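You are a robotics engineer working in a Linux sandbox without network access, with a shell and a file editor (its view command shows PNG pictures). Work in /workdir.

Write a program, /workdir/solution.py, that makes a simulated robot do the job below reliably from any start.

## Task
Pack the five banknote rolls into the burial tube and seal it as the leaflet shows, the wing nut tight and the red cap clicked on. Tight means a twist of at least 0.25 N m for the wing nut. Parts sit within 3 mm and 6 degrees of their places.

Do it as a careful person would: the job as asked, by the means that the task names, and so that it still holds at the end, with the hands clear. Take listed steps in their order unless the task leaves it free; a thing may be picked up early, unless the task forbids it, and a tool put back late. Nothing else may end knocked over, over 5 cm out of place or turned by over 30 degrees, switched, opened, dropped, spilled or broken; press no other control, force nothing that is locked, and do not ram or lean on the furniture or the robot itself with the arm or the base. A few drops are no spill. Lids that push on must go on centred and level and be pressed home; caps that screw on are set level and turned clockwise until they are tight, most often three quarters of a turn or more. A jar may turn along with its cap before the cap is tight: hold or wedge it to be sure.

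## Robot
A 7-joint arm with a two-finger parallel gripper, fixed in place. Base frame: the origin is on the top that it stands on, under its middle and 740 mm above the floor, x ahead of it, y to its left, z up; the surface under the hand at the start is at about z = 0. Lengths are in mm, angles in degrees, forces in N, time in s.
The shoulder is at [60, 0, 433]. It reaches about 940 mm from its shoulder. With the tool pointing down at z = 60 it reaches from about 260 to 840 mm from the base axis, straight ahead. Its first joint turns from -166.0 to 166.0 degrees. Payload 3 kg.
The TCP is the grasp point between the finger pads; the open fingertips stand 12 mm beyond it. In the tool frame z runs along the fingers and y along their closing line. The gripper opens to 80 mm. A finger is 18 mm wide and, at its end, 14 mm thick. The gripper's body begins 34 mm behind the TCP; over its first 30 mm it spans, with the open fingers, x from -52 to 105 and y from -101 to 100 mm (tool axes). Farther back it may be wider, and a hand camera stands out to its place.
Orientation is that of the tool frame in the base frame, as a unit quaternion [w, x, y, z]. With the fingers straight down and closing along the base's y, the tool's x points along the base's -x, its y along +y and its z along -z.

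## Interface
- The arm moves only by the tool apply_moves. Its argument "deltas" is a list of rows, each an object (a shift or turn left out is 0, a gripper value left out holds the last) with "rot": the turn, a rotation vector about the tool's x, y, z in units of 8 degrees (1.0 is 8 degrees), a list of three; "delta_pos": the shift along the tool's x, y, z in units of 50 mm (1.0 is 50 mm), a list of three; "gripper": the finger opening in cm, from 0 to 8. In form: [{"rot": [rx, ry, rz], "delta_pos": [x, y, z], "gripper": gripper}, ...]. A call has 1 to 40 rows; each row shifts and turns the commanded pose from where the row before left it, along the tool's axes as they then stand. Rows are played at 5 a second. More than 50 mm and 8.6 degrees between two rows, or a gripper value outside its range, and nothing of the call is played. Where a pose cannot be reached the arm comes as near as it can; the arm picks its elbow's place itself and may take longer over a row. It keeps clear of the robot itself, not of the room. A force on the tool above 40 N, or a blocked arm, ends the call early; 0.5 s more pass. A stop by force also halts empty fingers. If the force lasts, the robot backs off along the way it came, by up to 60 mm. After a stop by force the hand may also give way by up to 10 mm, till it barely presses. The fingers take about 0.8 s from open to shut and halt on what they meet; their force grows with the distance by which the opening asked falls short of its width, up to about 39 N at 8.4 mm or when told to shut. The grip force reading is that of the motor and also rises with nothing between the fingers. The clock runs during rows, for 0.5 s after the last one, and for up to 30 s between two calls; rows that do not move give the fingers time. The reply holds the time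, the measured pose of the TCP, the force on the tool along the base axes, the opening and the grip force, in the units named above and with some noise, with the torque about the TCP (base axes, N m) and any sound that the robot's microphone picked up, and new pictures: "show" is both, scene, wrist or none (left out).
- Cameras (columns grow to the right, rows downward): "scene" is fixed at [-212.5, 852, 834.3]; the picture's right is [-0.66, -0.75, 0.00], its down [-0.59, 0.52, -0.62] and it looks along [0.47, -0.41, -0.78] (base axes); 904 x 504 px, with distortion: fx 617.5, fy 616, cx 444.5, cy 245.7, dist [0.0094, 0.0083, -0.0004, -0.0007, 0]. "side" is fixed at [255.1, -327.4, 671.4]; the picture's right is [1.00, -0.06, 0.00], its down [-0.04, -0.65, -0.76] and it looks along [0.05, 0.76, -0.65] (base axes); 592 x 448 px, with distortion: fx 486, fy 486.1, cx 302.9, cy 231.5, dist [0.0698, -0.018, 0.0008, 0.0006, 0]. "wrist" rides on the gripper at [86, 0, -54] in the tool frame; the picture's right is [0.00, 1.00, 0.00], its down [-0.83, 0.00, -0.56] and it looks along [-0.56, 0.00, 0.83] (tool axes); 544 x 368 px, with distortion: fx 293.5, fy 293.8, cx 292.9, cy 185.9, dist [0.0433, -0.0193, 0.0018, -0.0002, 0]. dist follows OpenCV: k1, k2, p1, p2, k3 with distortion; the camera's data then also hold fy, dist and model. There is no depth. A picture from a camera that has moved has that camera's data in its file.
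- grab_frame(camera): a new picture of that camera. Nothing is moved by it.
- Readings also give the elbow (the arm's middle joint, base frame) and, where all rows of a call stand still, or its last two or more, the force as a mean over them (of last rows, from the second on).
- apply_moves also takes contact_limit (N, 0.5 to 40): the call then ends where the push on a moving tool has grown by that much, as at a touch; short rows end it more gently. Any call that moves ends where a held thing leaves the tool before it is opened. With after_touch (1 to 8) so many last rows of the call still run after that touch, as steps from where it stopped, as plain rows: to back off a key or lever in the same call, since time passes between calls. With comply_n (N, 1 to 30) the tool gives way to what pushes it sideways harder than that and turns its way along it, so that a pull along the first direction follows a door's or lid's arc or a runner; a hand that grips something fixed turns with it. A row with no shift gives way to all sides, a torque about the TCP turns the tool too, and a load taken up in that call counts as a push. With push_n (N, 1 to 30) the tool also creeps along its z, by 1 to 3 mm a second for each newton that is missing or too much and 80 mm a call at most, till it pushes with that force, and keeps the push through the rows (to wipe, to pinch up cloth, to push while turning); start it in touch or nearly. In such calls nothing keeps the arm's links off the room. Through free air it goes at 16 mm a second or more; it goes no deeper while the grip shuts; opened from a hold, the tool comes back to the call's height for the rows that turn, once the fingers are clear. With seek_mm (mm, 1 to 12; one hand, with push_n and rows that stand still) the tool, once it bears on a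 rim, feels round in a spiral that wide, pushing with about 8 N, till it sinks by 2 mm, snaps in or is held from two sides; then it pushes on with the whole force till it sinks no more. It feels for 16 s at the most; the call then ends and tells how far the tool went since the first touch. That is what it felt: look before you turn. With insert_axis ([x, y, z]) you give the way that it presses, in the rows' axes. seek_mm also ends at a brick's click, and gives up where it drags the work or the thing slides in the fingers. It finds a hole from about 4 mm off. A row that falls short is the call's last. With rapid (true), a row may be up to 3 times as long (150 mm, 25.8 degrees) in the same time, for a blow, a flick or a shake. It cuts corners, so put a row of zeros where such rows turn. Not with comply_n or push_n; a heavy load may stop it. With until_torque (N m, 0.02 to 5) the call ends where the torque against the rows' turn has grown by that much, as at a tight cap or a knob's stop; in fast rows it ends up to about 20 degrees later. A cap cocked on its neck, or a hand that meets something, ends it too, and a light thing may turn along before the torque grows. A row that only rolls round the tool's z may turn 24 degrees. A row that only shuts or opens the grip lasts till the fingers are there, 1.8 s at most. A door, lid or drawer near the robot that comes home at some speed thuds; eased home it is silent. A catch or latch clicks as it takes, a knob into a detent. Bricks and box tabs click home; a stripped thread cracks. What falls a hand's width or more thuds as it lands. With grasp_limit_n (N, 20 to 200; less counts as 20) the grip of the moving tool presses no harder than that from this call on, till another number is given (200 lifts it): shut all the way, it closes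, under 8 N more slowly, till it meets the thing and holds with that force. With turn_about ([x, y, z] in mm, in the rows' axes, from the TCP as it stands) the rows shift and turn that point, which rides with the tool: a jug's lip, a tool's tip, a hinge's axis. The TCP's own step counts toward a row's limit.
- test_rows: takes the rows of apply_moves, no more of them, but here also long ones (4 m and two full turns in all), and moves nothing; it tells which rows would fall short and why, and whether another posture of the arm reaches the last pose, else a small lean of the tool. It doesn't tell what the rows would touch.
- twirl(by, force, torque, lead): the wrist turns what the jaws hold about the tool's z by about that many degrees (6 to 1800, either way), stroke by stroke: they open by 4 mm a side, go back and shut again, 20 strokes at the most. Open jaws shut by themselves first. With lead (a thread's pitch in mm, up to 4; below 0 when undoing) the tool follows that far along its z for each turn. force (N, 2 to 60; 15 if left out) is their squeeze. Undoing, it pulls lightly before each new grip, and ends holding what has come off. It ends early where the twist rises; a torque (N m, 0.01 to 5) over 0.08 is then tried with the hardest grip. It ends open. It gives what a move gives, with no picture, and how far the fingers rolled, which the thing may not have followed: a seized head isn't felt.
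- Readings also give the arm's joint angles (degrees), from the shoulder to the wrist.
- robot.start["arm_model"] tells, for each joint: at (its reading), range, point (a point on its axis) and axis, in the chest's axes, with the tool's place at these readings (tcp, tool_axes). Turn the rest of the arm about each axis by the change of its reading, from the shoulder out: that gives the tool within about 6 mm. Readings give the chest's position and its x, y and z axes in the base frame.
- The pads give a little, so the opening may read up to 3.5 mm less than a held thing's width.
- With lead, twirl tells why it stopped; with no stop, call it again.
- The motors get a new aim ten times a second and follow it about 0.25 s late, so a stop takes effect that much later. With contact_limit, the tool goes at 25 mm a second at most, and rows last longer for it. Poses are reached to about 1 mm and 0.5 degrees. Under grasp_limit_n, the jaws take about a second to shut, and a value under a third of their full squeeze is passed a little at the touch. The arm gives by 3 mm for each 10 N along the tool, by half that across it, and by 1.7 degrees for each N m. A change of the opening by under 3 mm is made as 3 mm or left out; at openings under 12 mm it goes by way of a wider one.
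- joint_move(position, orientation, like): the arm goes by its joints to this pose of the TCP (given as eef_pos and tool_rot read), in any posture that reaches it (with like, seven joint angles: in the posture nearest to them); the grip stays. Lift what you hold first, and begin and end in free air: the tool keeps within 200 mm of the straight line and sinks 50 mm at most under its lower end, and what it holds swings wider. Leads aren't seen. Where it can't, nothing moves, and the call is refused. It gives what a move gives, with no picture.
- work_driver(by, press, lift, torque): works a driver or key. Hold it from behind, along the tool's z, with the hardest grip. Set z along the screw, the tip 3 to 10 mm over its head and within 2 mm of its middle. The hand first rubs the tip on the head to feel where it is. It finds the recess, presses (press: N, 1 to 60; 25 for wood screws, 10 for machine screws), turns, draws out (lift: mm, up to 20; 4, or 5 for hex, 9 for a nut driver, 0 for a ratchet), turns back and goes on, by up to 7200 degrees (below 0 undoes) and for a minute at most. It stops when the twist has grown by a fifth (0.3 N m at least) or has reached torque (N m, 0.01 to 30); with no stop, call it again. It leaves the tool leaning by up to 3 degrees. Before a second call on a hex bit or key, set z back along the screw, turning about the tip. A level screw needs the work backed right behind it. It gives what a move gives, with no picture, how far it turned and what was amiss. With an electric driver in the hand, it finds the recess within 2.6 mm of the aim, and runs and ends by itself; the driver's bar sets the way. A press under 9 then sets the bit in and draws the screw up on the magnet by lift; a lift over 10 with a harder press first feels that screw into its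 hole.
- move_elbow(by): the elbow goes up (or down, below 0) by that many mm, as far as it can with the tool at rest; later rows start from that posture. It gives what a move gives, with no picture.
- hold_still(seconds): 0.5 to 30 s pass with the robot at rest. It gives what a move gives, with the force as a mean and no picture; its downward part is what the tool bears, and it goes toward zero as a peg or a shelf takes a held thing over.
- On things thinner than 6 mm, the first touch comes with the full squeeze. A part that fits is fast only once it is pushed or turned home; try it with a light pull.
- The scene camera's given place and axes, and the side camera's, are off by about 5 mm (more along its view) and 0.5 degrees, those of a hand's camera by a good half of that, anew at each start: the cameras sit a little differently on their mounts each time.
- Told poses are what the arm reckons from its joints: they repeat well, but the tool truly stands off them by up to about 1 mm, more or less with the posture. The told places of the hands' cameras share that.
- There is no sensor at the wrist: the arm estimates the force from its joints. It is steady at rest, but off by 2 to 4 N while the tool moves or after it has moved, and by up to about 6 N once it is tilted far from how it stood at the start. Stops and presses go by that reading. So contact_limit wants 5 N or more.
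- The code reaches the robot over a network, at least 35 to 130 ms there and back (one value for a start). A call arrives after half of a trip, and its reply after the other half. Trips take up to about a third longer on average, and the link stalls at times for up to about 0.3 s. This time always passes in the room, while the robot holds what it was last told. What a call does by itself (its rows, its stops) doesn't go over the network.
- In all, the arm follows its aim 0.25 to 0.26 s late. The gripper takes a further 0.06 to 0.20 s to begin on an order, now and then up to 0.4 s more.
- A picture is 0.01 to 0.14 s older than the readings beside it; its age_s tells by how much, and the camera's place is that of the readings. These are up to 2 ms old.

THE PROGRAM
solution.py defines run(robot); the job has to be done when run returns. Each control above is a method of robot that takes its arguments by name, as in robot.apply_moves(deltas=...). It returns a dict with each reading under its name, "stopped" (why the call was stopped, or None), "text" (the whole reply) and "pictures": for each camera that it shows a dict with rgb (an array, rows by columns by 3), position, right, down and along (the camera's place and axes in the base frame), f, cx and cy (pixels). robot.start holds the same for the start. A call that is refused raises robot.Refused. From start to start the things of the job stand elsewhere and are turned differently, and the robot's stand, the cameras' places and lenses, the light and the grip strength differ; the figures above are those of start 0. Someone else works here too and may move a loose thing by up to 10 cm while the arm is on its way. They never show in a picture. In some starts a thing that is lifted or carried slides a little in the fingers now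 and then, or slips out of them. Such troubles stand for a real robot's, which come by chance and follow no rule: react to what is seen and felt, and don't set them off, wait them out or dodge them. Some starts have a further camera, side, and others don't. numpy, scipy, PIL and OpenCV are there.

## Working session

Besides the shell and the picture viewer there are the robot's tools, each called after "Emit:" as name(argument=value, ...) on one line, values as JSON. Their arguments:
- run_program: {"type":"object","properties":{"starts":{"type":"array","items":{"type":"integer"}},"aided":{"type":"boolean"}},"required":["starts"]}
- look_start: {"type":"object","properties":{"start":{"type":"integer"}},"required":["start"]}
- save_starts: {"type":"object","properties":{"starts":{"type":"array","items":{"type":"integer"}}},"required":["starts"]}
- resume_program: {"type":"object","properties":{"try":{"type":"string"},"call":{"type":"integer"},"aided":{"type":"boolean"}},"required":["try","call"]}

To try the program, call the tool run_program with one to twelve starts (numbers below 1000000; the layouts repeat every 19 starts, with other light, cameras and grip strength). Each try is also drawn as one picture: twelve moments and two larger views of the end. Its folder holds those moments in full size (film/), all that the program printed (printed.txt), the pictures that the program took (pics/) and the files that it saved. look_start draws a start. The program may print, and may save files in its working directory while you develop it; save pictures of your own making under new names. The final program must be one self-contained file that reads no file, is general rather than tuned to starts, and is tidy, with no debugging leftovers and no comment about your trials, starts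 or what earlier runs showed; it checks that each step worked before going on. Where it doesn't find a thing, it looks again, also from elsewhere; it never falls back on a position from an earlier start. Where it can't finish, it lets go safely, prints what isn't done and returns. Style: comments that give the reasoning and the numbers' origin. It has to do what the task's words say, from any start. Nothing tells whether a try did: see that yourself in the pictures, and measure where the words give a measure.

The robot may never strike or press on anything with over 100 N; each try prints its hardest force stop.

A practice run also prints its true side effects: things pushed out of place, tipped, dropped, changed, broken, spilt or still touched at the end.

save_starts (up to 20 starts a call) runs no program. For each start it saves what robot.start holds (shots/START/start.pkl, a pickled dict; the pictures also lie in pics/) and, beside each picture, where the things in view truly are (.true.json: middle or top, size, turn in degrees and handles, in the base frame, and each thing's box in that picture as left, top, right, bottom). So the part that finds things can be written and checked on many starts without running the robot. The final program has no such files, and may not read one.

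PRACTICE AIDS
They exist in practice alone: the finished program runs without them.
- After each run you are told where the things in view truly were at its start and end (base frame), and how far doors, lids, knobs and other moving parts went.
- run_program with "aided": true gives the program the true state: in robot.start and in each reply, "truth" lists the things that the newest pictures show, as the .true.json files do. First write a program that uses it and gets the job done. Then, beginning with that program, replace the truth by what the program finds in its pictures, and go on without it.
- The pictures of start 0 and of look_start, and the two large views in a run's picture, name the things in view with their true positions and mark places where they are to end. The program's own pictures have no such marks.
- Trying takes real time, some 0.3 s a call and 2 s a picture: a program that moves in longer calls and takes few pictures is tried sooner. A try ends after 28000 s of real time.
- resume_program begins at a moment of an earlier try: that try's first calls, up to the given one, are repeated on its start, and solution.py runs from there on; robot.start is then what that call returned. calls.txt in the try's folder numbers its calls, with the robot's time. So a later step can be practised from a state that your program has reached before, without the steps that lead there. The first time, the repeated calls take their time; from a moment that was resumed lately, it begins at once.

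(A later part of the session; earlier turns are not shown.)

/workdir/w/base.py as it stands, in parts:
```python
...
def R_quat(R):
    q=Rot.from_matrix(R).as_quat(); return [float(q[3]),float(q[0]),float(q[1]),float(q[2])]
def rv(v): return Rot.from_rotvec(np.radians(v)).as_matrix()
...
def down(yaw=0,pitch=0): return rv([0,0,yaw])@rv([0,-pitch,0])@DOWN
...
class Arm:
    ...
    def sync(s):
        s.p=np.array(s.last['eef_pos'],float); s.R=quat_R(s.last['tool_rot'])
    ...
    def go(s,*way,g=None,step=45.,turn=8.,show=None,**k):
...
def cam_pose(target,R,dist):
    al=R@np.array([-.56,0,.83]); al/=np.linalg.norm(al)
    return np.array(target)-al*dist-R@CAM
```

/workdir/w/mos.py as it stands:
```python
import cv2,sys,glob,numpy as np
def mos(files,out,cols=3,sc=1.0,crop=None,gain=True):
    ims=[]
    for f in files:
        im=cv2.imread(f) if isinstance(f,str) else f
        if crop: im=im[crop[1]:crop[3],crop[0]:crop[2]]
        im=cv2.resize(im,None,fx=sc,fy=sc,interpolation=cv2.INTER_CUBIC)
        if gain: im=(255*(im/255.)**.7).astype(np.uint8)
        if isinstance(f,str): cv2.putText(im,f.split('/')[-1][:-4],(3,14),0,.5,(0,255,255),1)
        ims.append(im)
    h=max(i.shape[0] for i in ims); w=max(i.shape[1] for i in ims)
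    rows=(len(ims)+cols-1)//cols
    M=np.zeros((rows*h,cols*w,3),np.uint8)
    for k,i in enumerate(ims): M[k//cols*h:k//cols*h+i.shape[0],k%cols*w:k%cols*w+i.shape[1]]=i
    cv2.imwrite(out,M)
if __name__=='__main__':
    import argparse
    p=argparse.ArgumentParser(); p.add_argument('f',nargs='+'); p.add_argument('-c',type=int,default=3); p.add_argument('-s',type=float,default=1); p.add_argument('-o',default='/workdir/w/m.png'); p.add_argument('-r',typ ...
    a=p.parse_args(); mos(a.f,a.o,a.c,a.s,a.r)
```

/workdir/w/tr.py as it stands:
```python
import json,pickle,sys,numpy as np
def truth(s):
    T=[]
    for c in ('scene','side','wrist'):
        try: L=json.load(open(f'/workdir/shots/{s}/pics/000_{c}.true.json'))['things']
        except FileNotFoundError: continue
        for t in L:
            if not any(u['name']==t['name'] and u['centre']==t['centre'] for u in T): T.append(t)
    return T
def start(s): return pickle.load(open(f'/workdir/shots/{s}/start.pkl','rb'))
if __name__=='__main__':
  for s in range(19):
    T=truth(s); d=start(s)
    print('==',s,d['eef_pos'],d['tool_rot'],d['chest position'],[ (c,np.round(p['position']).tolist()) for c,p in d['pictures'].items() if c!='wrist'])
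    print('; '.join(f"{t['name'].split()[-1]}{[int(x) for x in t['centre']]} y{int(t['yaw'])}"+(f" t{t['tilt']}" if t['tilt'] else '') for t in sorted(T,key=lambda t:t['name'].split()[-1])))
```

View /workdir/w/m.png

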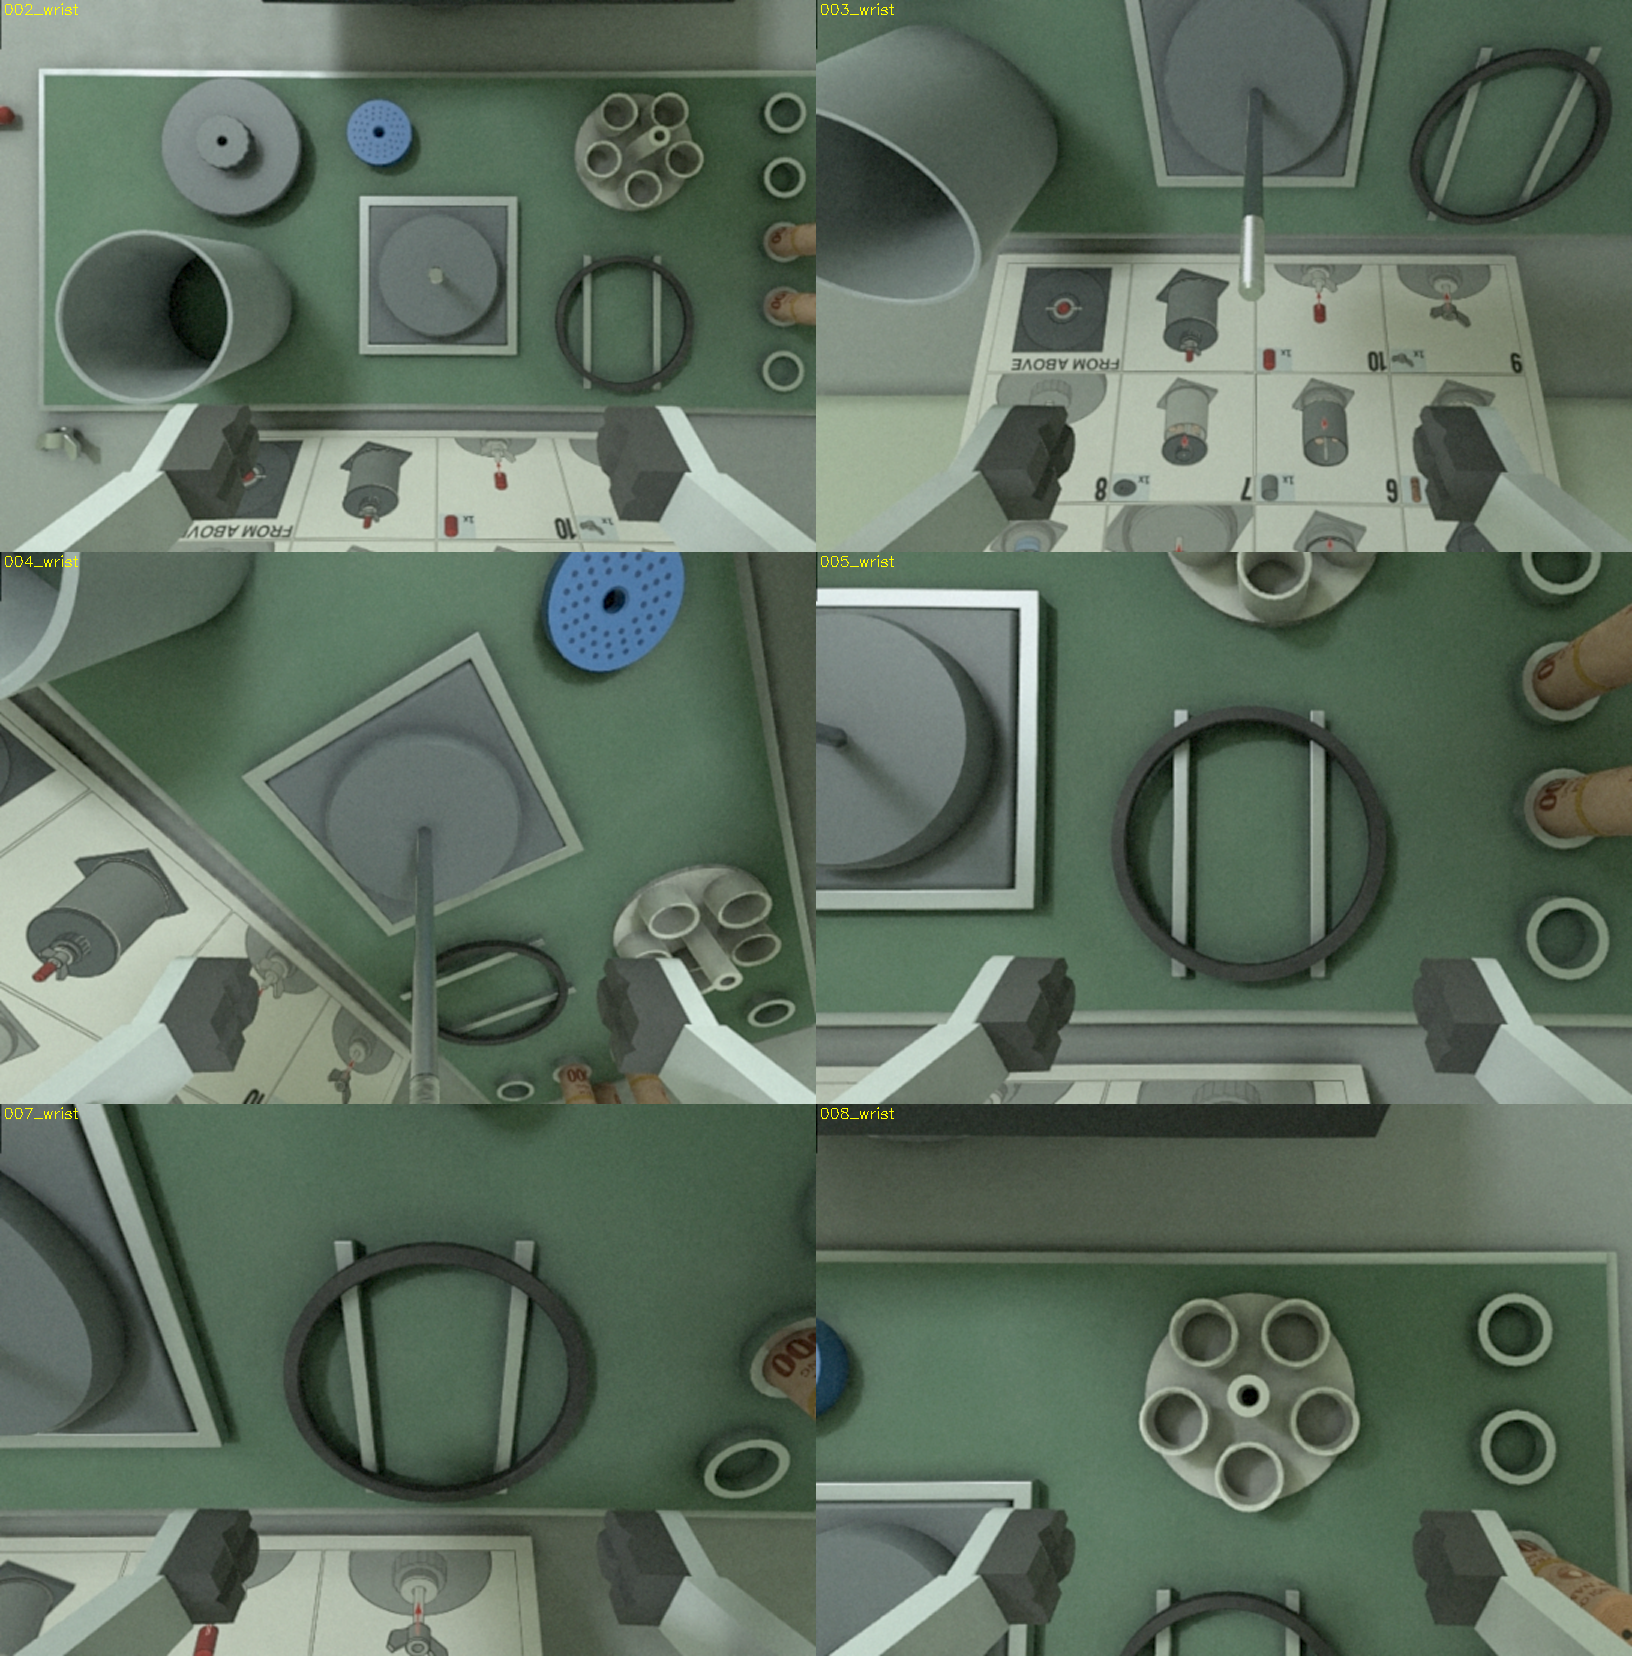

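```bash
cd /workdir; python3 w/mos.py runs/003_start4/pics/0{34,36}_scene.png runs/003_start4/pics/0{35,37}_side.png -c 2 -s 1; python3 w/mos.py runs/003_start4/pics/0{38,39,40}_wrist.png -c 3 -s 1.2 -o w/m2.png
python3 - <<'E'
import sys; sys.path.insert(0,'w')
from tr import *
exec(open('w/base.py').read())
def fk(M,q):
    R=np.eye(3); t=np.zeros(3)
    for i in range(7):
        r=rv(np.array(M['axis'][i])/np.linalg.norm(M['axis'][i])*(q[i]-M['at'][i])); p=np.array(M['point'][i])
        t=t+R@(p-r@p); R=R@r
    return R,t
for s in (0,1,4,10,13):
    M=start(s)['arm_model']
    print(s,M['at'],M['range'])
    pts=[];ax=[]
    for i in range(7):
        q=list(M['at']); q[:i]=[0]*i
        R,t=fk(M,q); pts.append(R@M['point'][i]+t); ax.append(R@M['axis'][i])
    R,t=fk(M,[0]*7)
    print(np.round(pts,1).tolist(),np.round(ax,3).tolist(),R@M['tcp']+t,np.round(R@np.array(M['tool_axes']).T,3).tolist())
E
```

```text
0 [57.71, -2.88, 2.19, 133.79, 0.13, 49.15, 59.88] [[-164.0, 164.0], [-99.0, 99.0], [-164.0, 164.0], [6.0, 174.0], [-164.0, 164.0], [-33.0, 179.0], [-209.0, 119.0]]
[[60.0, 0.0, 0.0], [60.0, 0.0, 0.0], [60.0, 0.0, 316.0], [142.5, 0.1, 316.1], [60.0, -0.0, 700.0], [60.0, -0.0, 700.0], [-28.0, -0.0, 807.0]] [[0.0, 0.0, 1.0], [-0.0, 1.0, 0.0], [-0.0, -0.0, 1.0], [-0.0, 1.0, 0.0], [-0.0, -0.0, 1.0], [-0.0, 1.0, 0.0], [-0.0, -0.0, 1.0]] [-2.80007251e+01 -4.51318347e-02  9.07043641e+02] [[1.0, -0.0, -0.0], [0.0, 1.0, -0.0], [0.0, 0.0, 1.0]]
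1 [-77.34, 5.43, -2.51, 134.08, 0.37, 40.48, -80.1] [[-164.0, 164.0], [-99.0, 99.0], [-164.0, 164.0], [6.0, 174.0], [-164.0, 164.0], [-33.0, 179.0], [-209.0, 119.0]]
[[60.0, 0.0, 0.0], [60.0, 0.0, 0.0], [60.0, 0.0, 316.0], [142.5, -0.0, 316.0], [59.9, 0.0, 700.0], [59.9, 0.0, 700.0], [-28.0, 0.0, 807.0]] [[0.0, 0.0, 1.0], [0.0, 1.0, 0.0], [-0.0, -0.0, 1.0], [0.0, 1.0, 0.0], [0.0, -0.0, 1.0], [0.0, 1.0, 0.0], [-0.0, -0.0, 1.0]] [-2.80381471e+01 -4.34975613e-02  9.07021969e+02] [[1.0, 0.0, -0.0], [-0.0, 1.0, -0.0], [0.0, 0.0, 1.0]]
4 [9.26, -12.05, 2.64, 148.74, 0.87, 43.29, 11.16] [[-164.0, 164.0], [-99.0, 99.0], [-164.0, 164.0], [6.0, 174.0], [-164.0, 164.0], [-33.0, 179.0], [-209.0, 119.0]]
[[60.0, 0.0, 0.0], [60.0, 0.0, 0.0], [60.0, 0.0, 316.1], [142.5, 0.0, 316.1], [59.9, 0.0, 700.1], [59.9, 0.0, 700.1], [-28.0, 0.0, 807.1]] [[0.0, 0.0, 1.0], [-0.0, 1.0, 0.0], [0.0, 0.0, 1.0], [0.0, 1.0, -0.0], [-0.0, 0.0, 1.0], [0.0, 1.0, -0.0], [0.0, -0.0, 1.0]] [-2.80253443e+01  6.53133586e-02  9.07129373e+02] [[1.0, 0.0, 0.0], [-0.0, 1.0, -0.0], [-0.0, 0.0, 1.0]]
10 [-66.57, 0.04, -1.08, 149.54, 0.06, 30.49, -67.53] [[-164.0, 164.0], [-99.0, 99.0], [-164.0, 164.0], [6.0, 174.0], [-164.0, 164.0], [-33.0, 179.0], [-209.0, 119.0]]
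[[60.0, 0.0, 0.0], [60.0, 0.0, 0.0], [60.0, 0.0, 316.0], [142.5, 0.0, 316.1], [60.0, 0.0, 700.1], [60.0, 0.0, 700.1], [-28.0, 0.0, 807.1]] [[0.0, 0.0, 1.0], [0.0, 1.0, 0.0], [0.0, -0.0, 1.0], [-0.0, 1.0, 0.0], [0.0, -0.0, 1.0], [-0.0, 1.0, 0.0], [0.0, -0.0, 1.0]] [-2.79715831e+01  7.90123495e-02  9.07071322e+02] [[1.0, -0.0, 0.0], [0.0, 1.0, -0.0], [-0.0, 0.0, 1.0]]
13 [15.16, -5.02, -18.35, 151.15, -2.84, 33.66, -0.8] [[-164.0, 164.0], [-99.0, 99.0], [-164.0, 164.0], [6.0, 174.0], [-164.0, 164.0], [-33.0, 179.0], [-209.0, 119.0]]
[[60.0, 0.0, 0.0], [60.0, 0.0, 0.0], [60.0, 0.0, 316.0], [142.5, 0.0, 316.1], [60.0, 0.0, 700.1], [60.0, 0.0, 700.1], [-28.0, -0.0, 807.0]] [[0.0, 0.0, 1.0], [0.0, 1.0, 0.0], [0.0, -0.0, 1.0], [0.0, 1.0, -0.0], [-0.0, 0.0, 1.0], [-0.0, 1.0, -0.0], [-0.0, 0.0, 1.0]] [-2.80447161e+01 -2.06008558e-02  9.07043927e+02] [[1.0, 0.0, -0.0], [-0.0, 1.0, 0.0], [0.0, -0.0, 1.0]]
```

View /workdir/w/m.png

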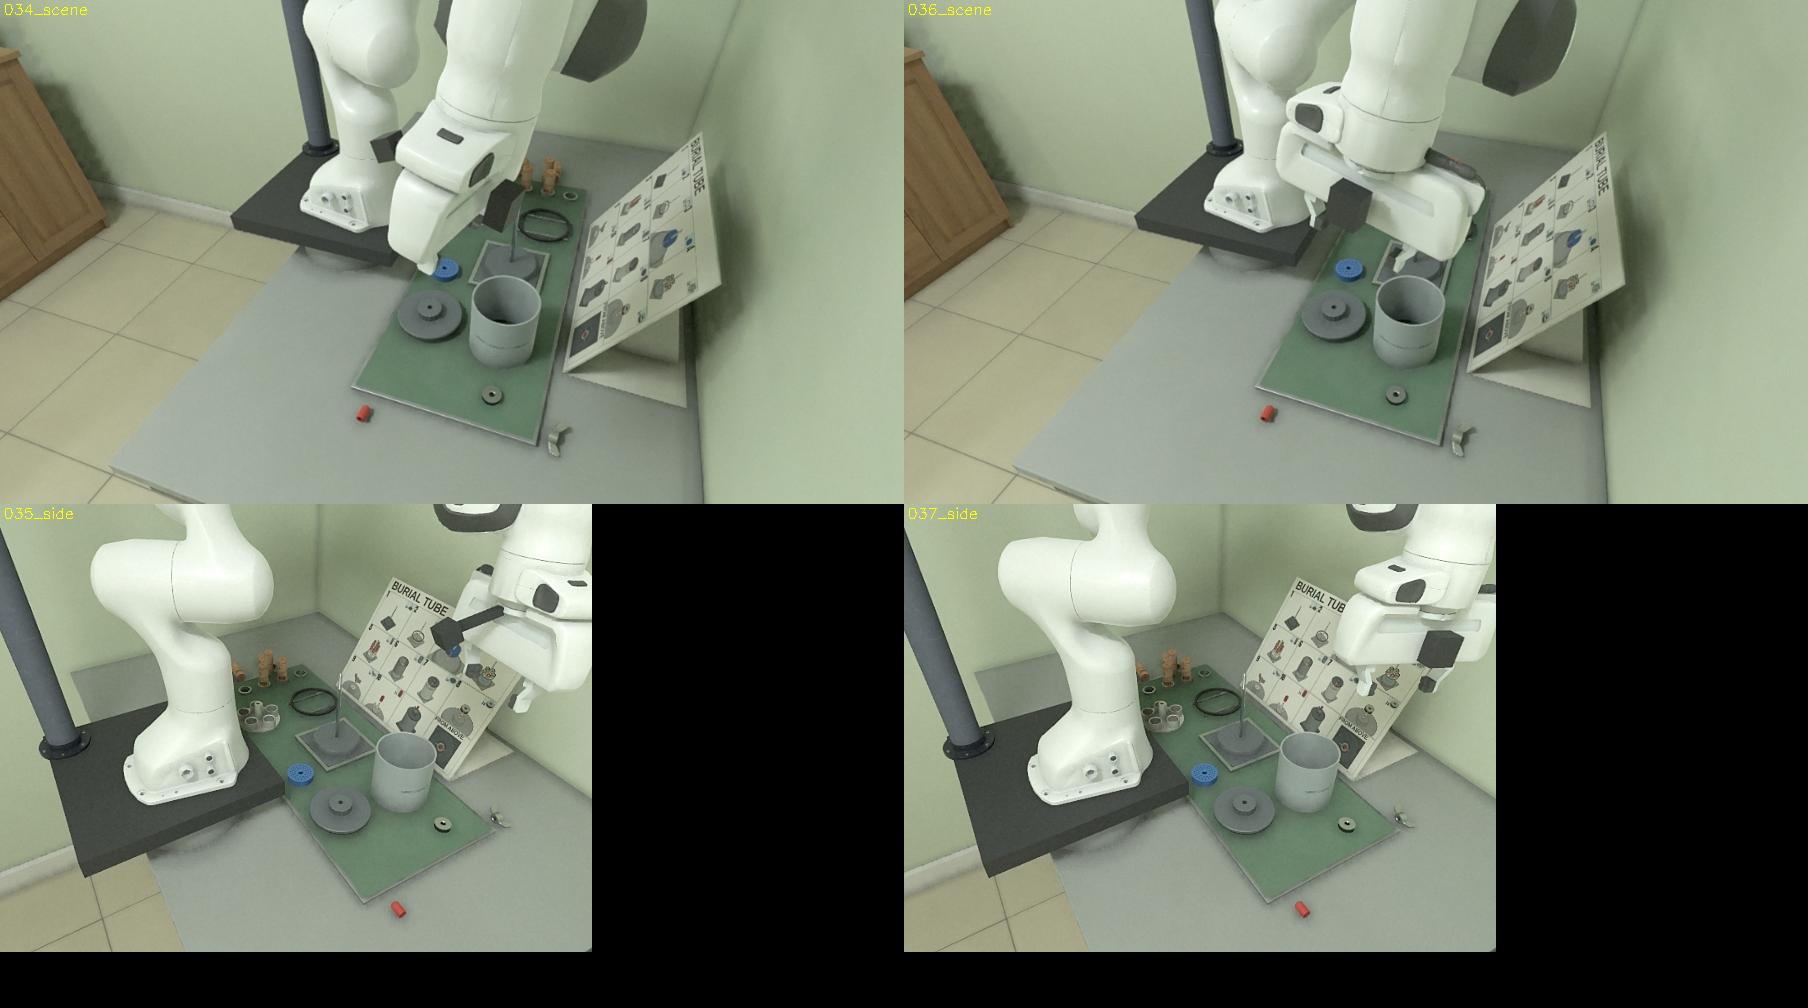

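View /workdir/w/m2.png

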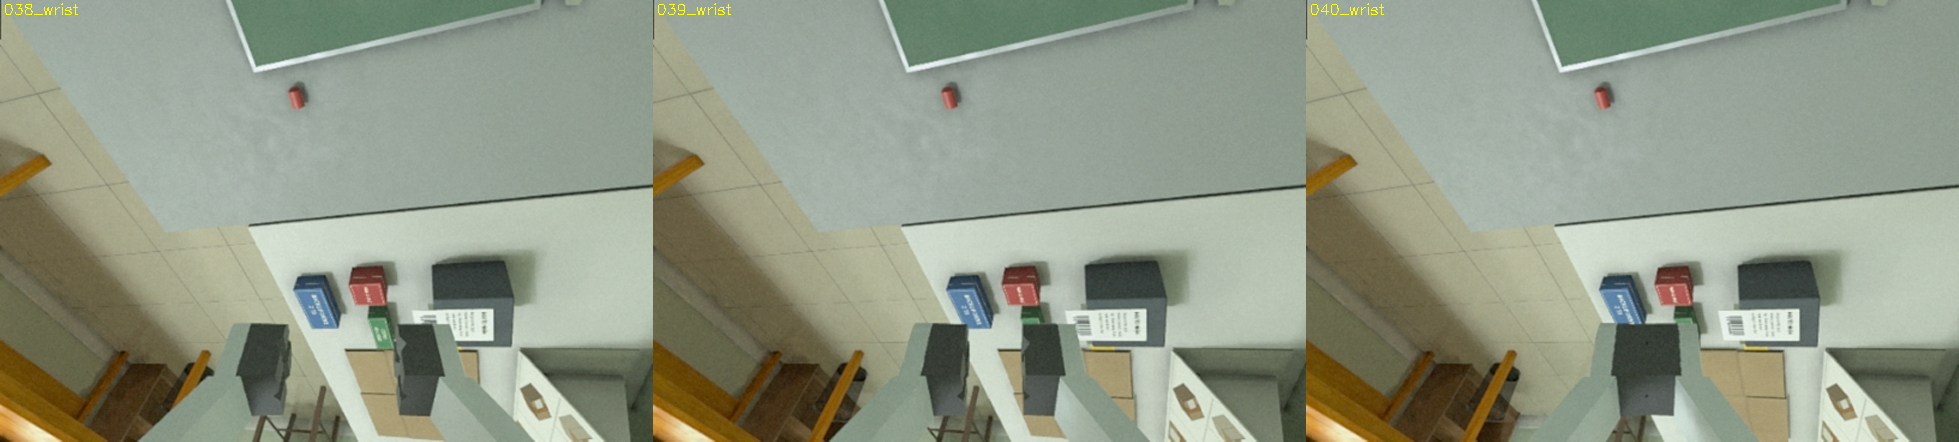

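```bash
cd /workdir; cat > w/cam.py <<'E'
import numpy as np, cv2, json
class Cam:
    def __init__(s,d,rgb=None):
        s.pos=np.array(d['position'],float); R=np.array([d['right'],d['down'],d['along']],float).T
        u,_,v=np.linalg.svd(R); s.R=u@v
        s.K=np.array([[d['f'],0,d['cx']],[0,d.get('fy',d['f']),d['cy']],[0,0,1]]); s.dist=np.array(d.get('dist',[0]*5),float); s.rgb=d.get('rgb',rgb)
    def proj(s,P):
        P=np.asarray(P,float); c=(P-s.pos)@s.R; x=c[...,0]/c[...,2]; y=c[...,1]/c[...,2]
        k1,k2,p1,p2,k3=s.dist; r=x*x+y*y; g=1+r*(k1+r*(k2+r*k3))
        return np.stack([s.K[0,0]*(x*g+2*p1*x*y+p2*(r+2*x*x))+s.K[0,2], s.K[1,1]*(y*g+p1*(r+2*y*y)+2*p2*x*y)+s.K[1,2]],-1)
    def ray(s,uv):
        uv=np.asarray(uv,float); n=cv2.undistortPoints(uv.reshape(-1,1,2),s.K,s.dist).reshape(-1,2)
        return (np.c_[n,np.ones(len(n))]@s.R.T).reshape(uv.shape[:-1]+(3,))
    def onz(s,uv,z):
        d=s.ray(uv); return s.pos+d*((z-s.pos[2])/d[...,2])[...,None]
def load(f):
    return Cam(json.load(open(f[:-4]+'.json')),cv2.imread(f)[:,:,::-1].copy())
def tri(obs):
    A=np.zeros((3,3));b=np.zeros(3)
    for c,uv in obs:
        d=c.ray(uv); d/=np.linalg.norm(d); M=np.eye(3)-np.outer(d,d); A+=M; b+=M@c.pos
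    return np.linalg.solve(A,b)
def rect(c,z,x0,x1,y0,y1,s=2.):
    X,Y=np.meshgrid(np.arange(x0,x1,1/s),np.arange(y1,y0,-1/s))
    uv=c.proj(np.dstack([X,Y,X*0+z])).astype(np.float32)
    return cv2.remap(c.rgb,uv[...,0],uv[...,1],cv2.INTER_CUBIC)
E
python3 - <<'E'
import sys; sys.path.insert(0,'/workdir/w')
from cam import *
from mos import mos
np.set_printoptions(precision=1,suppress=True)
ims=[]
for s in (0,1,2,3,4,5,10,14):
    c=load(f'/workdir/shots/{s}/pics/000_scene.png')
    im=rect(c,100,-260,260,-260,260,.8)[:,:,::-1].copy()
    for k in range(-200,201,100):
        u=int((k+260)*.8); cv2.line(im,(u,0),(u,416),(0,255,255),1); cv2.line(im,(0,u),(416,u),(0,255,255),1)
    ims.append(im)
mos(ims,'/workdir/w/m.png',4)
E
cat runs/003_start4/pics/034_scene.json; python3 w/mos.py runs/002_start4/film/0{3,6,8}*.png runs/003_start4/pics/00{2,3}_scene.png -c 3 -s .7 -o w/m2.png
```

```text
{"position": [457.5, -738.5, 702.8], "right": [0.9462, 0.3237, 0.0], "down": [0.2119, -0.6193, -0.7561], "along": [-0.2447, 0.7153, -0.6545], "f": 490.2, "cx": 444.5, "cy": 245.7, "fy": 489.0, "dist": [0.0094, 0.0083, -0.0004, -0.0007, 0], "model": "radial", "age_s": 0.118}
```

View /workdir/w/m.png

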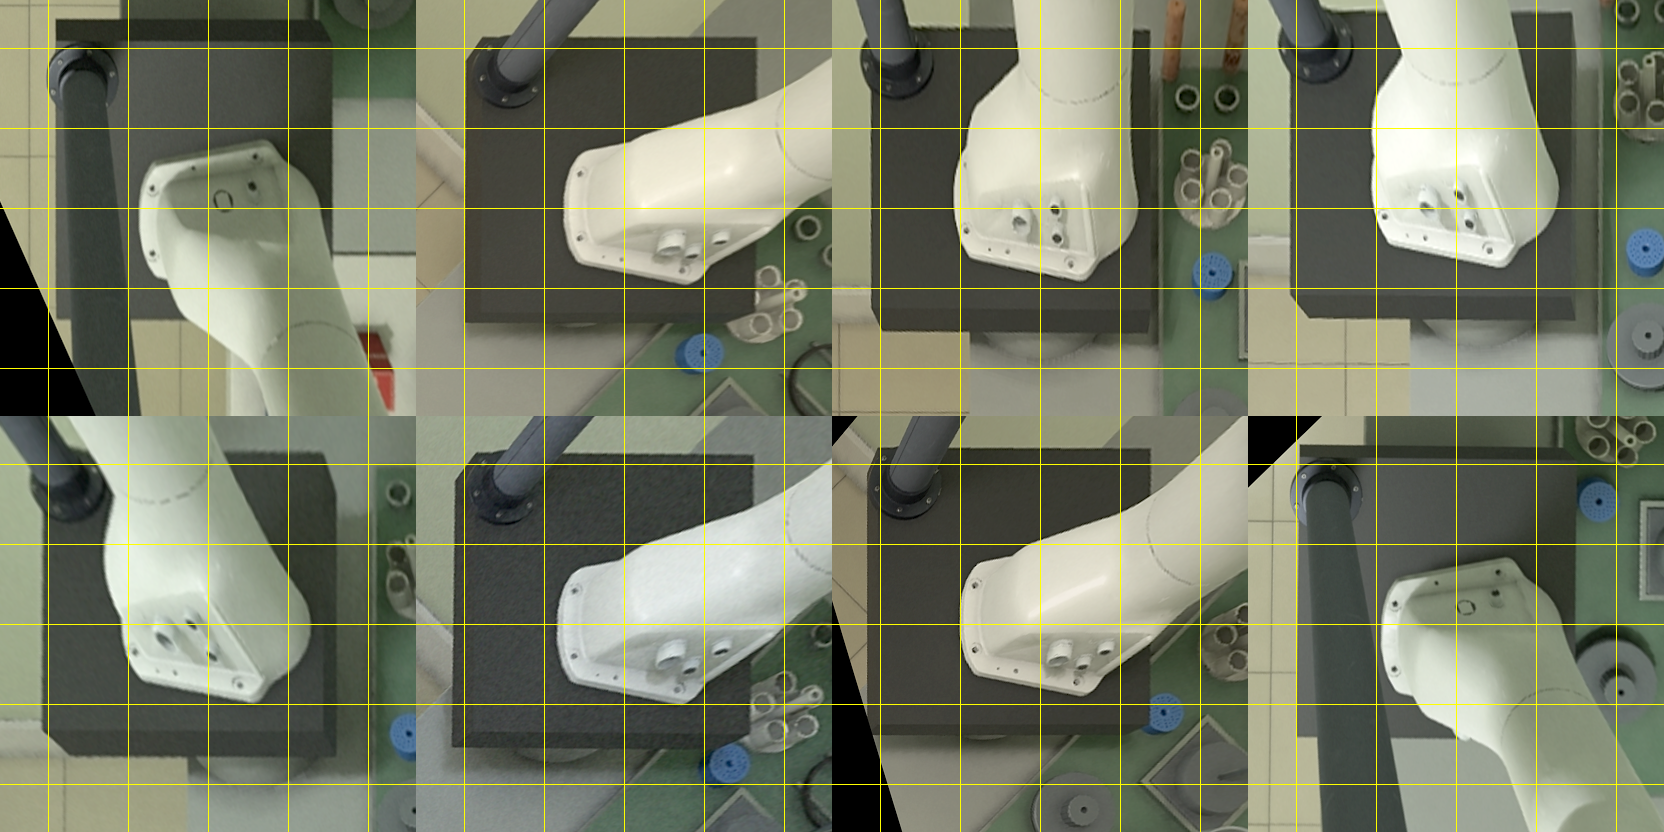

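View /workdir/w/m2.png

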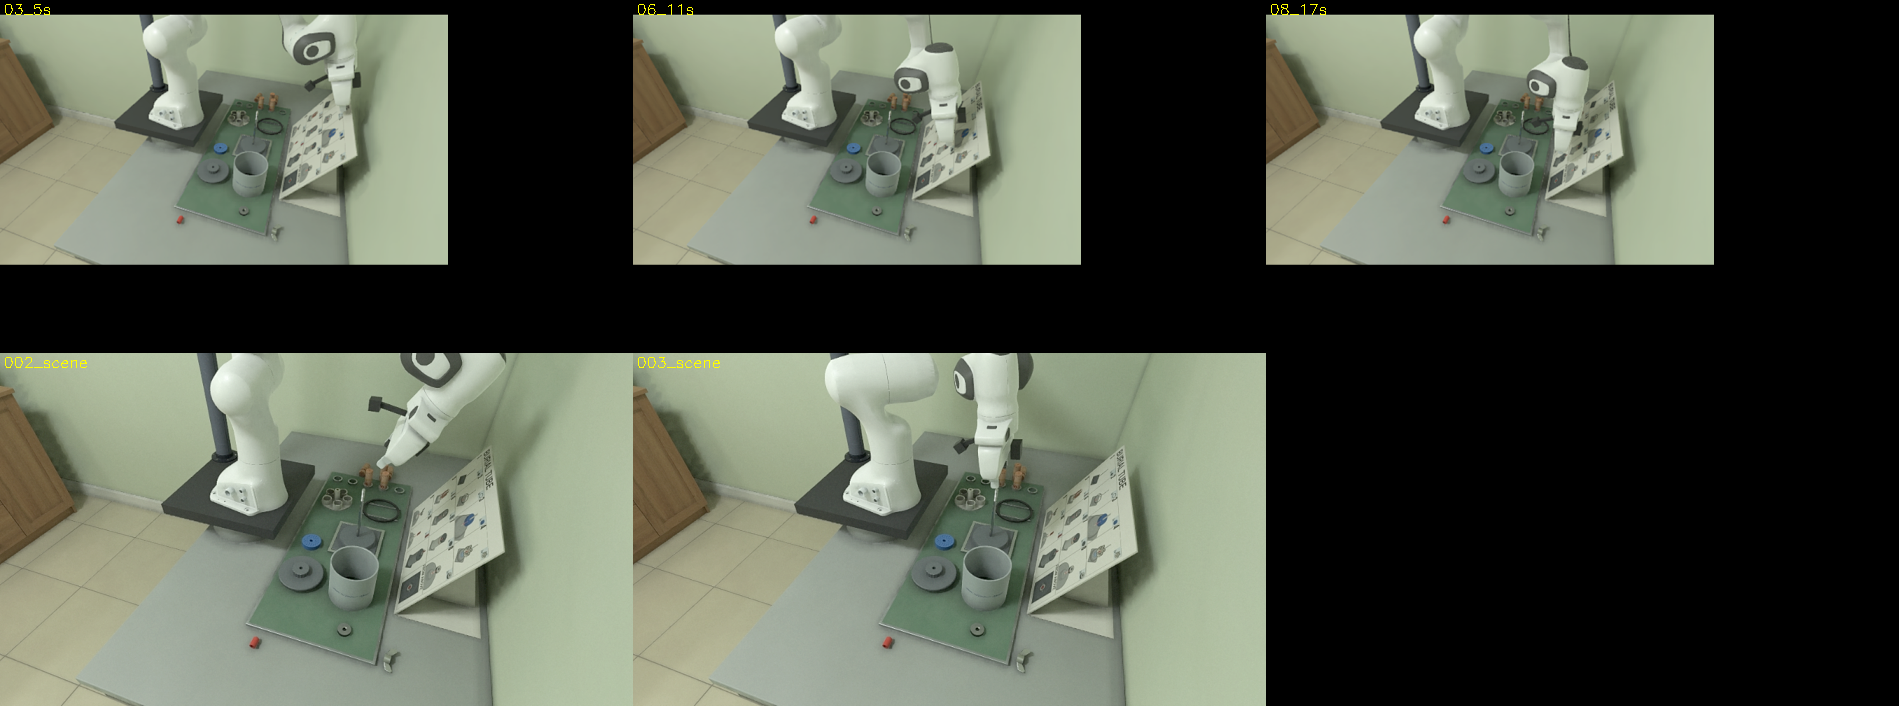

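```bash
cd /workdir; cat > w/kin.py <<'E'
import numpy as np
from scipy.spatial.transform import Rotation as Rot
SHOULDER=np.array([60.,0,433])
LIM=np.array([[-164,164],[-99,99],[-164,164],[6,174],[-164,164],[-33,179],[-209,119]],float)
OFFS=np.array([[0,0,0],[0,0,0],[0,0,316],[82.5,0,0],[-82.5,0,384],[0,0,0],[-88,0,207]],float)
def spin(ax,a):
    a=np.radians(a); c,s=np.cos(a),np.sin(a); R=np.zeros(np.shape(a)+(3,3))
    i,j=(ax+1)%3,(ax+2)%3
    R[...,ax,ax]=1;R[...,i,i]=c;R[...,j,j]=c;R[...,j,i]=s;R[...,i,j]=-s
    return R
def frames(q):
    q=np.asarray(q,float); p=SHOULDER+np.zeros(q.shape[:-1]+(3,)); R=np.eye(3); out=[]
    for i in range(7):
        p=p+R@OFFS[i]; R=R@spin(1 if i%2 else 2,q[...,i]); out.append((p,R))
    return out
def wrap(a,mid=0): return (a-mid+180)%360-180+mid
def ik(p,R,step=2.):
    q7=np.arange(LIM[6,0],LIM[6,1],step); F6=R@spin(2,-q7)
    v=p-F6@OFFS[6]-SHOULDER
    E=OFFS[2]+OFFS[3]; a,b=np.linalg.norm(E),np.linalg.norm(OFFS[4])
    out=[]
    with np.errstate(invalid='ignore'):
        q4=np.degrees(np.arctan2(82.5,316)+np.arctan2(82.5,384)+np.arccos(((v*v).sum(1)-a*a-b*b)/(2*a*b)))
        v4=spin(1,-q4)@E+OFFS[4]; v6=np.einsum('nji,nj->ni',F6,v)
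        s5=np.degrees(np.arcsin(-v6[:,1]/v4[:,0]))
        for q5 in (s5,wrap(180-s5)):
            q6=wrap(np.degrees(np.arctan2(v4[:,0]*np.cos(np.radians(q5)),v4[:,2])-np.arctan2(v6[:,0],v6[:,2])),73)
            F3=F6@spin(1,-q6)@spin(2,-q5)@spin(1,-q4)
            for sg in (1,-1):
                q1=np.degrees(np.arctan2(sg*F3[:,1,2],sg*F3[:,0,2])); q2=sg*np.degrees(np.arccos(F3[:,2,2])); q3=np.degrees(np.arctan2(sg*F3[:,2,1],-sg*F3[:,2,0]))
                out.append(np.stack([q1,q2,q3,q4,q5,q6,q7],1))
        Q=np.concatenate(out)
        return Q[((Q>LIM[:,0])&(Q<LIM[:,1])).all(1)]
def jac(q):
    F=frames(q); p=F[6][0]
    ax=np.array([F[i][1][:,1 if i%2 else 2] for i in range(7)])
    return np.vstack([np.cross(ax,p-np.array([f[0] for f in F])).T,ax.T]),F[6]
def track(q,p,R,W=np.ones(7)):
    q=np.array(q,float); p0,R0=frames(q)[6]; w=Rot.from_matrix(R@R0.T).as_rotvec()
    n=int(max(np.linalg.norm(p-p0)/5,np.linalg.norm(w)/.02))+1
    for k in list(range(1,n+1))+[n,n]:
        J,(pp,RR)=jac(q); e=np.r_[p0+(p-p0)*k/n-pp,Rot.from_matrix(Rot.from_rotvec(w*k/n).as_matrix()@R0@RR.T).as_rotvec()]
        q+=np.degrees(W*(np.linalg.pinv(J*W)@e))
    return q
E
python3 - <<'E'
import sys,re; sys.path.insert(0,'/workdir/w')
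from kin import *
np.set_printoptions(precision=1,suppress=True,linewidth=200)
for f in ('002','003'):
  Q=[np.array(eval(l.split(' q ')[1])) for l in open(f'/workdir/runs/{f}_start4/printed.txt') if ' q [' in l]
  for a,b in zip(Q,Q[1:8] if f=='003' else Q[1:]):
    p,R=frames(b)[6]; S=ik(p,R,.5)
    print(p,b,track(a,p,R)-b,len(S),np.abs(S-b).max(1).min().round(1))
E
```

```text
[439.8   0.3 288.4] [  2.3 -18.1  -3.5 171.4  -4.    6.7   2.6] [-0.  0.  0.  0.  0. -0. -0.] 658 0.1
[611.  149.5 268.3] [  1.7  13.6  11.4 134.6 -28.3  14.3  38.8] [ 1.  -0.1 -1.   0.1  0.6 -0.1 -0.5] 400 0.4
[611.2  49.1 268.1] [-11.3  11.4  14.2 139.3 -18.3  10.2  19.6] [-0.5  0.   0.4 -0.  -0.3  0.   0.3] 515 0.2
[610.5 -50.5 269.2] [-26.1  11.4  19.5 139.9  -6.3   9.6  -1.5] [-0.5  0.   0.5 -0.  -0.4  0.   0.3] 501 0.0
[ 610.4 -149.4  268. ] [-39.8  14.3  23.8 136.    2.5  12.  -20. ] [-0.4  0.   0.4  0.  -0.4 -0.   0.3] 403 0.0
[ 555.3 -150.6  191.2] [-40.2  20.6  21.3 144.7   1.1  -2.6 -22.4] [-0.   0.   0.   0.  -0.1 -0.   0.1] 796 0.1
[554.2 -51.1 191.3] [-15.3  17.6   9.7 148.9   5.8  -6.1 -12.3] [ 0.   0.   0.1 -0.   0.5  0.  -0.4] 737 0.2
[555.6  49.  191.9] [ 15.3  17.7  -6.2 148.5  13.   -6.   -3.2] [ 0.   0.   0.  -0.   0.4  0.  -0.3] 671 0.2
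[555.9 149.4 191.8] [ 43.2  21.1 -21.  144.2  17.5  -2.4   7.2] [ 0.   0.  -0.  -0.   0.1  0.  -0.1] 772 0.2
[501.8 149.2 137.7] [ 35.5  23.4 -12.4 144.3  19.6   8.6   5.1] [ 0.3  0.  -0.2 -0.   0.4  0.  -0.3] 514 0.1
[501.2  49.6 138.2] [ 18.9  21.1  -8.1 148.4  20.6   6.1  -8.8] [ 0.3  0.  -0.2 -0.   0.5  0.  -0.4] 541 0.3
[501.6 -50.8 138.3] [  2.   20.9  -4.8 148.3  20.5   6.2 -22.6] [ 0.3  0.  -0.2 -0.   0.5  0.  -0.4] 532 0.1
[ 500.8 -149.9  137.3] [-12.2  22.7  -3.7 144.3  19.4   8.8 -34.5] [ 0.4  0.  -0.3 -0.   0.5  0.  -0.4] 462 0.0
[ 429.5 -150.   329.6] [ -6.8 -17.5 -15.9 153.5  -6.7  43.5 -17. ] [-1.5  0.1  1.6  0.   0.7 -0.1 -0.5] 395 0.0
[389.3  -0.5 307.8] [  4.2  -5.7  -4.2 143.1  -0.5  76.4   0.4] [ 0.2 -0.  -0.2 -0.  -0.   0.   0. ] 497 1.2
[349.2  -1.3 245.4] [-53.4 -62.7  79.  173.6  82.4  58.6 -49.4] [ 54.8  37.4 -82.3   7.2 -87.3 -42.1  52.5] 254 0.8
[326.  -36.5 169.2] [ -78.7  -40.9   97.6  169.3   82.8   41.8 -120.4] [  2.2 -12.2   0.9  -0.3   5.4  11.6  -1. ] 551 0.7
[425.9 160.1 112.6] [-94.3 -67.6 114.5 123.7  65.4  89.9 -26.1] [-3.7  6.9  4.3  0.6 -5.  -6.   2.5] 339 0.3
[375.5 160.5 104.2] [-62.1 -70.  113.2 150.7  98.9  63.  -30.5] [-2.3  4.7  1.2 -0.2 -2.  -4.6 -0.6] 577 0.0
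[278.  170.3 130.9] [-68.4 -59.  110.1 148.4  71.1  86.1 -24.3] [ 0.7 -1.8 -0.5 -0.1  0.9  1.6 -0.4] 388 0.8
[243.4 156.6 265.4] [-94.9  55.4 117.  173.7 -50.4  63.7  27. ] [  79.7 -122.6  -47.3   -1.9  112.8   15.   -80.1] 135 0.0
```

```bash
cd /workdir; cat > w/e3.py <<'E'
def best(p,R,q0):
    Q=ik(p,R)
    m=np.minimum(Q-LIM[:,0],LIM[:,1]-Q)
    c=np.abs(Q-q0).max(1)*.3+np.abs(Q[:,2])*.5+np.abs(Q[:,4])*.3+3*np.clip(15-m,0,None).sum(1)
    return Q[c.argmin()]
def run(robot):
    a=Arm(robot)
    def jm(p,R):
        q=best(np.array(p,float),R,np.array(a.last['joint angles'])); q0=np.array(a.last['joint angles']); t=a.last['clock']
        try:
            a.last=robot.joint_move(position=[float(x) for x in p],orientation=R_quat(R),like=q.tolist())
        except robot.Refused as e:
            print('refused',e); return
        a.sync(); print('jm',np.round(p),np.round(q-q0),'dq',np.round(a.last['joint angles']-q,1),'dp',np.round(a.p-p,1),'dt',round(a.last['clock']-t,1),a.last['stopped'])
    def look(t,yaw,pit,d):
        R=down(yaw,pit); p=cam_pose(t,R,d)
        jm(np.r_[p[:2],max(p[2],290)],R)
        a.go((p,R),show='wrist')
        a.go((np.r_[p[:2],max(p[2],290)],R))
    sc=robot.start['pictures']['scene']
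    P=sc['position']+sc['along']*380
    # tool y along the camera's view, then tool x, tool z
    al,ri,dn=sc['along'],sc['right'],sc['down']
    def orth(x,y,z):
        u,_,v=np.linalg.svd(np.array([x,y,z]).T); return u@v
    for R in (orth(-ri,np.cross(dn,-ri),dn),orth(-np.cross(ri,dn)*-1,np.cross(dn,np.cross(ri,dn)),dn),orth(-al,np.cross(dn,-al),dn)):
        print(np.linalg.det(R))
        try:
            jm(P+dn*90,R); robot.grab_frame(camera='scene'); print(a.last['joint angles'],a.last['eef_pos'],a.last['tool_rot'])
        except Exception as e: print('x',e)
    print(a.last['text'])
    for yaw in (0,-90,90):
        jm([420,-430,300],down(yaw));robot.grab_frame(camera='scene');robot.grab_frame(camera='side'); print(a.last['joint angles'],a.last['eef_pos'],a.last['tool_rot'])
    look([387,-295,13],-60,-34,160)
    look([387,-295,13],-90,5,150)
    look([495,-330,9],-60,-34,150)
    look([495,-330,9],-90,0,130)
    look([495,-330,9],0,0,130)
    look([495,-330,9],-170,0,130)
    look([209,-385,7],-60,-34,150)
    look([209,-385,7],-180,0,130)
    look([209,-385,7],0,0,130)
    look([240,-175,30],-45,-34,200)
    look([240,-175,30],-90,10,170)
    look([375,-185,118],-30,-34,190)
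    look([226,-51,22],-45,-34,190)
    look([240,170,30],90,10,170)
    look([330,350,40],30,-34,230)
    look([330,392,12],90,0,200)
E
cat w/base.py w/kin.py w/e3.py > solution.py
```

```text
(no output)
```

Emit:
run_program(starts=[4])

```text
start 4: the program ran to its end; ended at 126 s after 63 calls; force stops 0; side effects: none; picture: runs/004_start4/film.png
truly, at the start (base frame, mm): seal ring middle [388.0, 160.0, 17.0], turned -90.0 degrees; drying puck middle [226.0, -51.0, 15.0], turned 175.0 degrees; roll carrier middle [240.0, 170.0, 32.0], turned -90.0 degrees; orange banknote roll middle [286.0, 392.0, 12.0], turned -8.0 degrees; orange banknote roll middle [373.0, 295.0, 41.0], turned -90.0 degrees; orange banknote roll middle [318.0, 295.0, 41.0], turned -90.0 degrees; orange banknote roll middle [361.0, 349.0, 41.0], turned -147.0 degrees; orange banknote roll middle [377.0, 398.0, 12.0], turned 2.0 degrees; drain pipe middle [375.0, -185.0, 63.0], turned 9.0 degrees; tube lid middle [240.0, -175.0, 24.0], turned -90.0 degrees; sealing washer middle [387.0, -295.0, 13.0], turned -113.0 degrees; wing nut middle [495.0, -330.0, 9.0], turned 85.0 degrees; rod cap middle [209.0, -385.0, 7.0], turned -1.0 degrees; burial tube leaflet middle [583.0, 0.0, 133.0], turned -90.0 degrees; tube foot middle [348.0, 0.0, 101.0], turned -90.0 degrees; green parts board middle [318.0, 0.0, 8.0], turned -90.0 degrees
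truly, at the end (base frame, mm): seal ring middle [388.0, 160.0, 17.0], turned -90.0 degrees; drying puck middle [226.0, -51.0, 15.0], turned 175.0 degrees; roll carrier middle [240.0, 170.0, 32.0], turned -90.0 degrees; orange banknote roll middle [286.0, 392.0, 12.0], turned -8.0 degrees; orange banknote roll middle [373.0, 295.0, 41.0], turned -90.0 degrees; orange banknote roll middle [318.0, 295.0, 41.0], turned -90.0 degrees; orange banknote roll middle [361.0, 349.0, 41.0], turned -147.0 degrees; orange banknote roll middle [377.0, 398.0, 12.0], turned 2.0 degrees; drain pipe middle [375.0, -185.0, 63.0], turned 9.0 degrees; tube lid middle [240.0, -175.0, 24.0], turned -90.0 degrees; sealing washer middle [436.0, -315.0, 13.0], turned -112.0 degrees; wing nut middle [495.0, -330.0, 9.0], turned 85.0 degrees; rod cap middle [209.0, -385.0, 7.0], turned -1.0 degrees
.   0.1] dp [-0.2  0.5 -0.2] dt 4.5 None
go [ 240. -151.  114.] err [-0.1 -1.1  0.3] [ 0.01 -0.08  0.01] F [-0.5, -1.3, 0.3] w 79.9 0.0 t 92.4 q [29.4, 27.9, -37.3, 162.1, 132.1, 8.8, -46.8]
go [ 240. -151.  290.] err [-0.8  0.2  0.3] [-0.06  0.01  0.08] F [0.1, -0.6, -0.5] w 79.9 0.0 t 94.7 q [-25.0, -13.9, -1.6, 157.9, 162.5, -32.6, -102.2]
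jm [ 411. -206.  290.] [   2.   22.   -6.  -29. -162.  110.  101.] dq [ 2.5  0.1 -2.7 -0.   0.5 -0.  -0.4] dp [ 0.1 -0.1 -0.3] dt 4.5 None
go [ 410.6 -205.5  215.1] err [-0.4  0.1  0.9] [-0.18  0.11  0.02] F [-1.1, -0.9, -0.6] w 79.9 0.1 t 100.1 q [-20.6, 16.8, -9.6, 130.1, 2.5, 67.4, -2.3]
go [ 410.6 -205.5  290. ] err [-0.4 -0.1  0.7] [-0.26 -0.21 -0.01] F [-1.0, 0.2, -0.6] w 79.9 0.0 t 101.1 q [-20.2, 7.9, -10.3, 129.0, 0.9, 76.9, -1.2]
jm [255. -80. 290.] [ -7. -33.   8.  37.   7.  -4.  12.] dq [ 2.1 -0.4 -2.2  0.3 -0.9 -0.4  0.8] dp [-0.2  0.  -0.2] dt 1.8 None
go [255.  -80.  119.1] err [-0.4 -0.2  0.3] [ 0.54  0.6  -0.37] F [-0.3, 0.4, 0.0] w 79.9 0.1 t 104.2 q [-22.6, 13.9, -3.6, 163.9, 19.3, 37.1, 0.0]
go [255. -80. 290.] err [-0.2  0.6 -0.3] [ 0.12  0.23 -0.38] F [-1.3, -0.9, -1.5] w 79.9 0.1 t 105.6 q [-26.3, -25.2, -3.7, 165.8, 7.8, 72.6, 11.7]
jm [240. 146. 290.] [  47.   11.    8.   -7. -169. -106.   87.] dq [ 3.2 -0.  -2.7 -0.1 -1.1  0.1  1.5] dp [-0.4  0.1  0.2] dt 4.7 None
go [240. 146. 114.] err [ 0.8 -1.  -0.5] [-0.18 -0.26  0.22] F [-1.4, -1.7, 1.6] w 79.9 0.1 t 112.6 q [-32.2, 28.3, 37.8, 162.8, -131.3, 9.5, 43.6]
go [240. 146. 290.] err [ 0.  -0.7 -0.9] [ 0.14 -0.24 -0.1 ] F [-0.4, -0.7, -1.6] w 79.9 0.1 t 114.8 q [23.2, -14.2, 1.8, 158.5, -162.2, -32.5, 100.3]
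jm [366. 371. 290.] [ 21.  32.   1. -44. 171. 113. -87.] dq [-1.4  0.1  1.4 -0.1 -0.2 -0.   0.1] dp [ 0.1  0.3 -0.3] dt 4.8 None
go [365.6 370.5 177.1] err [ 0.6 -0.4 -0.3] [-0.35 -0.15  0.05] F [-0.6, -1.2, 0.1] w 79.9 0.0 t 120.7 q [45.0, 30.2, 2.2, 114.9, 8.7, 68.0, 11.7]
go [365.6 370.5 290. ] err [-0.4 -0.4  0.4] [-0.11 -0.2  -0.01] F [-1.5, -1.2, -0.6] w 79.9 0.0 t 121.9 q [44.1, 18.1, 2.9, 114.3, 8.5, 80.4, 13.4]
jm [330. 366. 290.] [ -2. -21.   8.  31.  -8. -43. -50.] dq [ 1.8  0.1 -1.8 -0.  -0.6  0.1  0.4] dp [ 0.  -0.2 -0.1] dt 1.9 None
go [330.  366.1 123.8] err [-0.7  1.2  0.2] [ 0.24  0.08 -0.16] F [0.4, -0.7, 0.4] w 79.9 0.0 t 125.1 q [46.5, 24.2, 5.4, 143.4, -9.4, 12.6, -29.3]
go [330.  366.1 290. ] err [-0.6 -0.4  0.8] [ 0.32 -0.   -0.16] F [-0.7, -1.3, -0.8] w 79.9 0.2 t 126.5 q [41.0, -2.8, 12.7, 145.4, 1.3, 37.1, -37.3]
```

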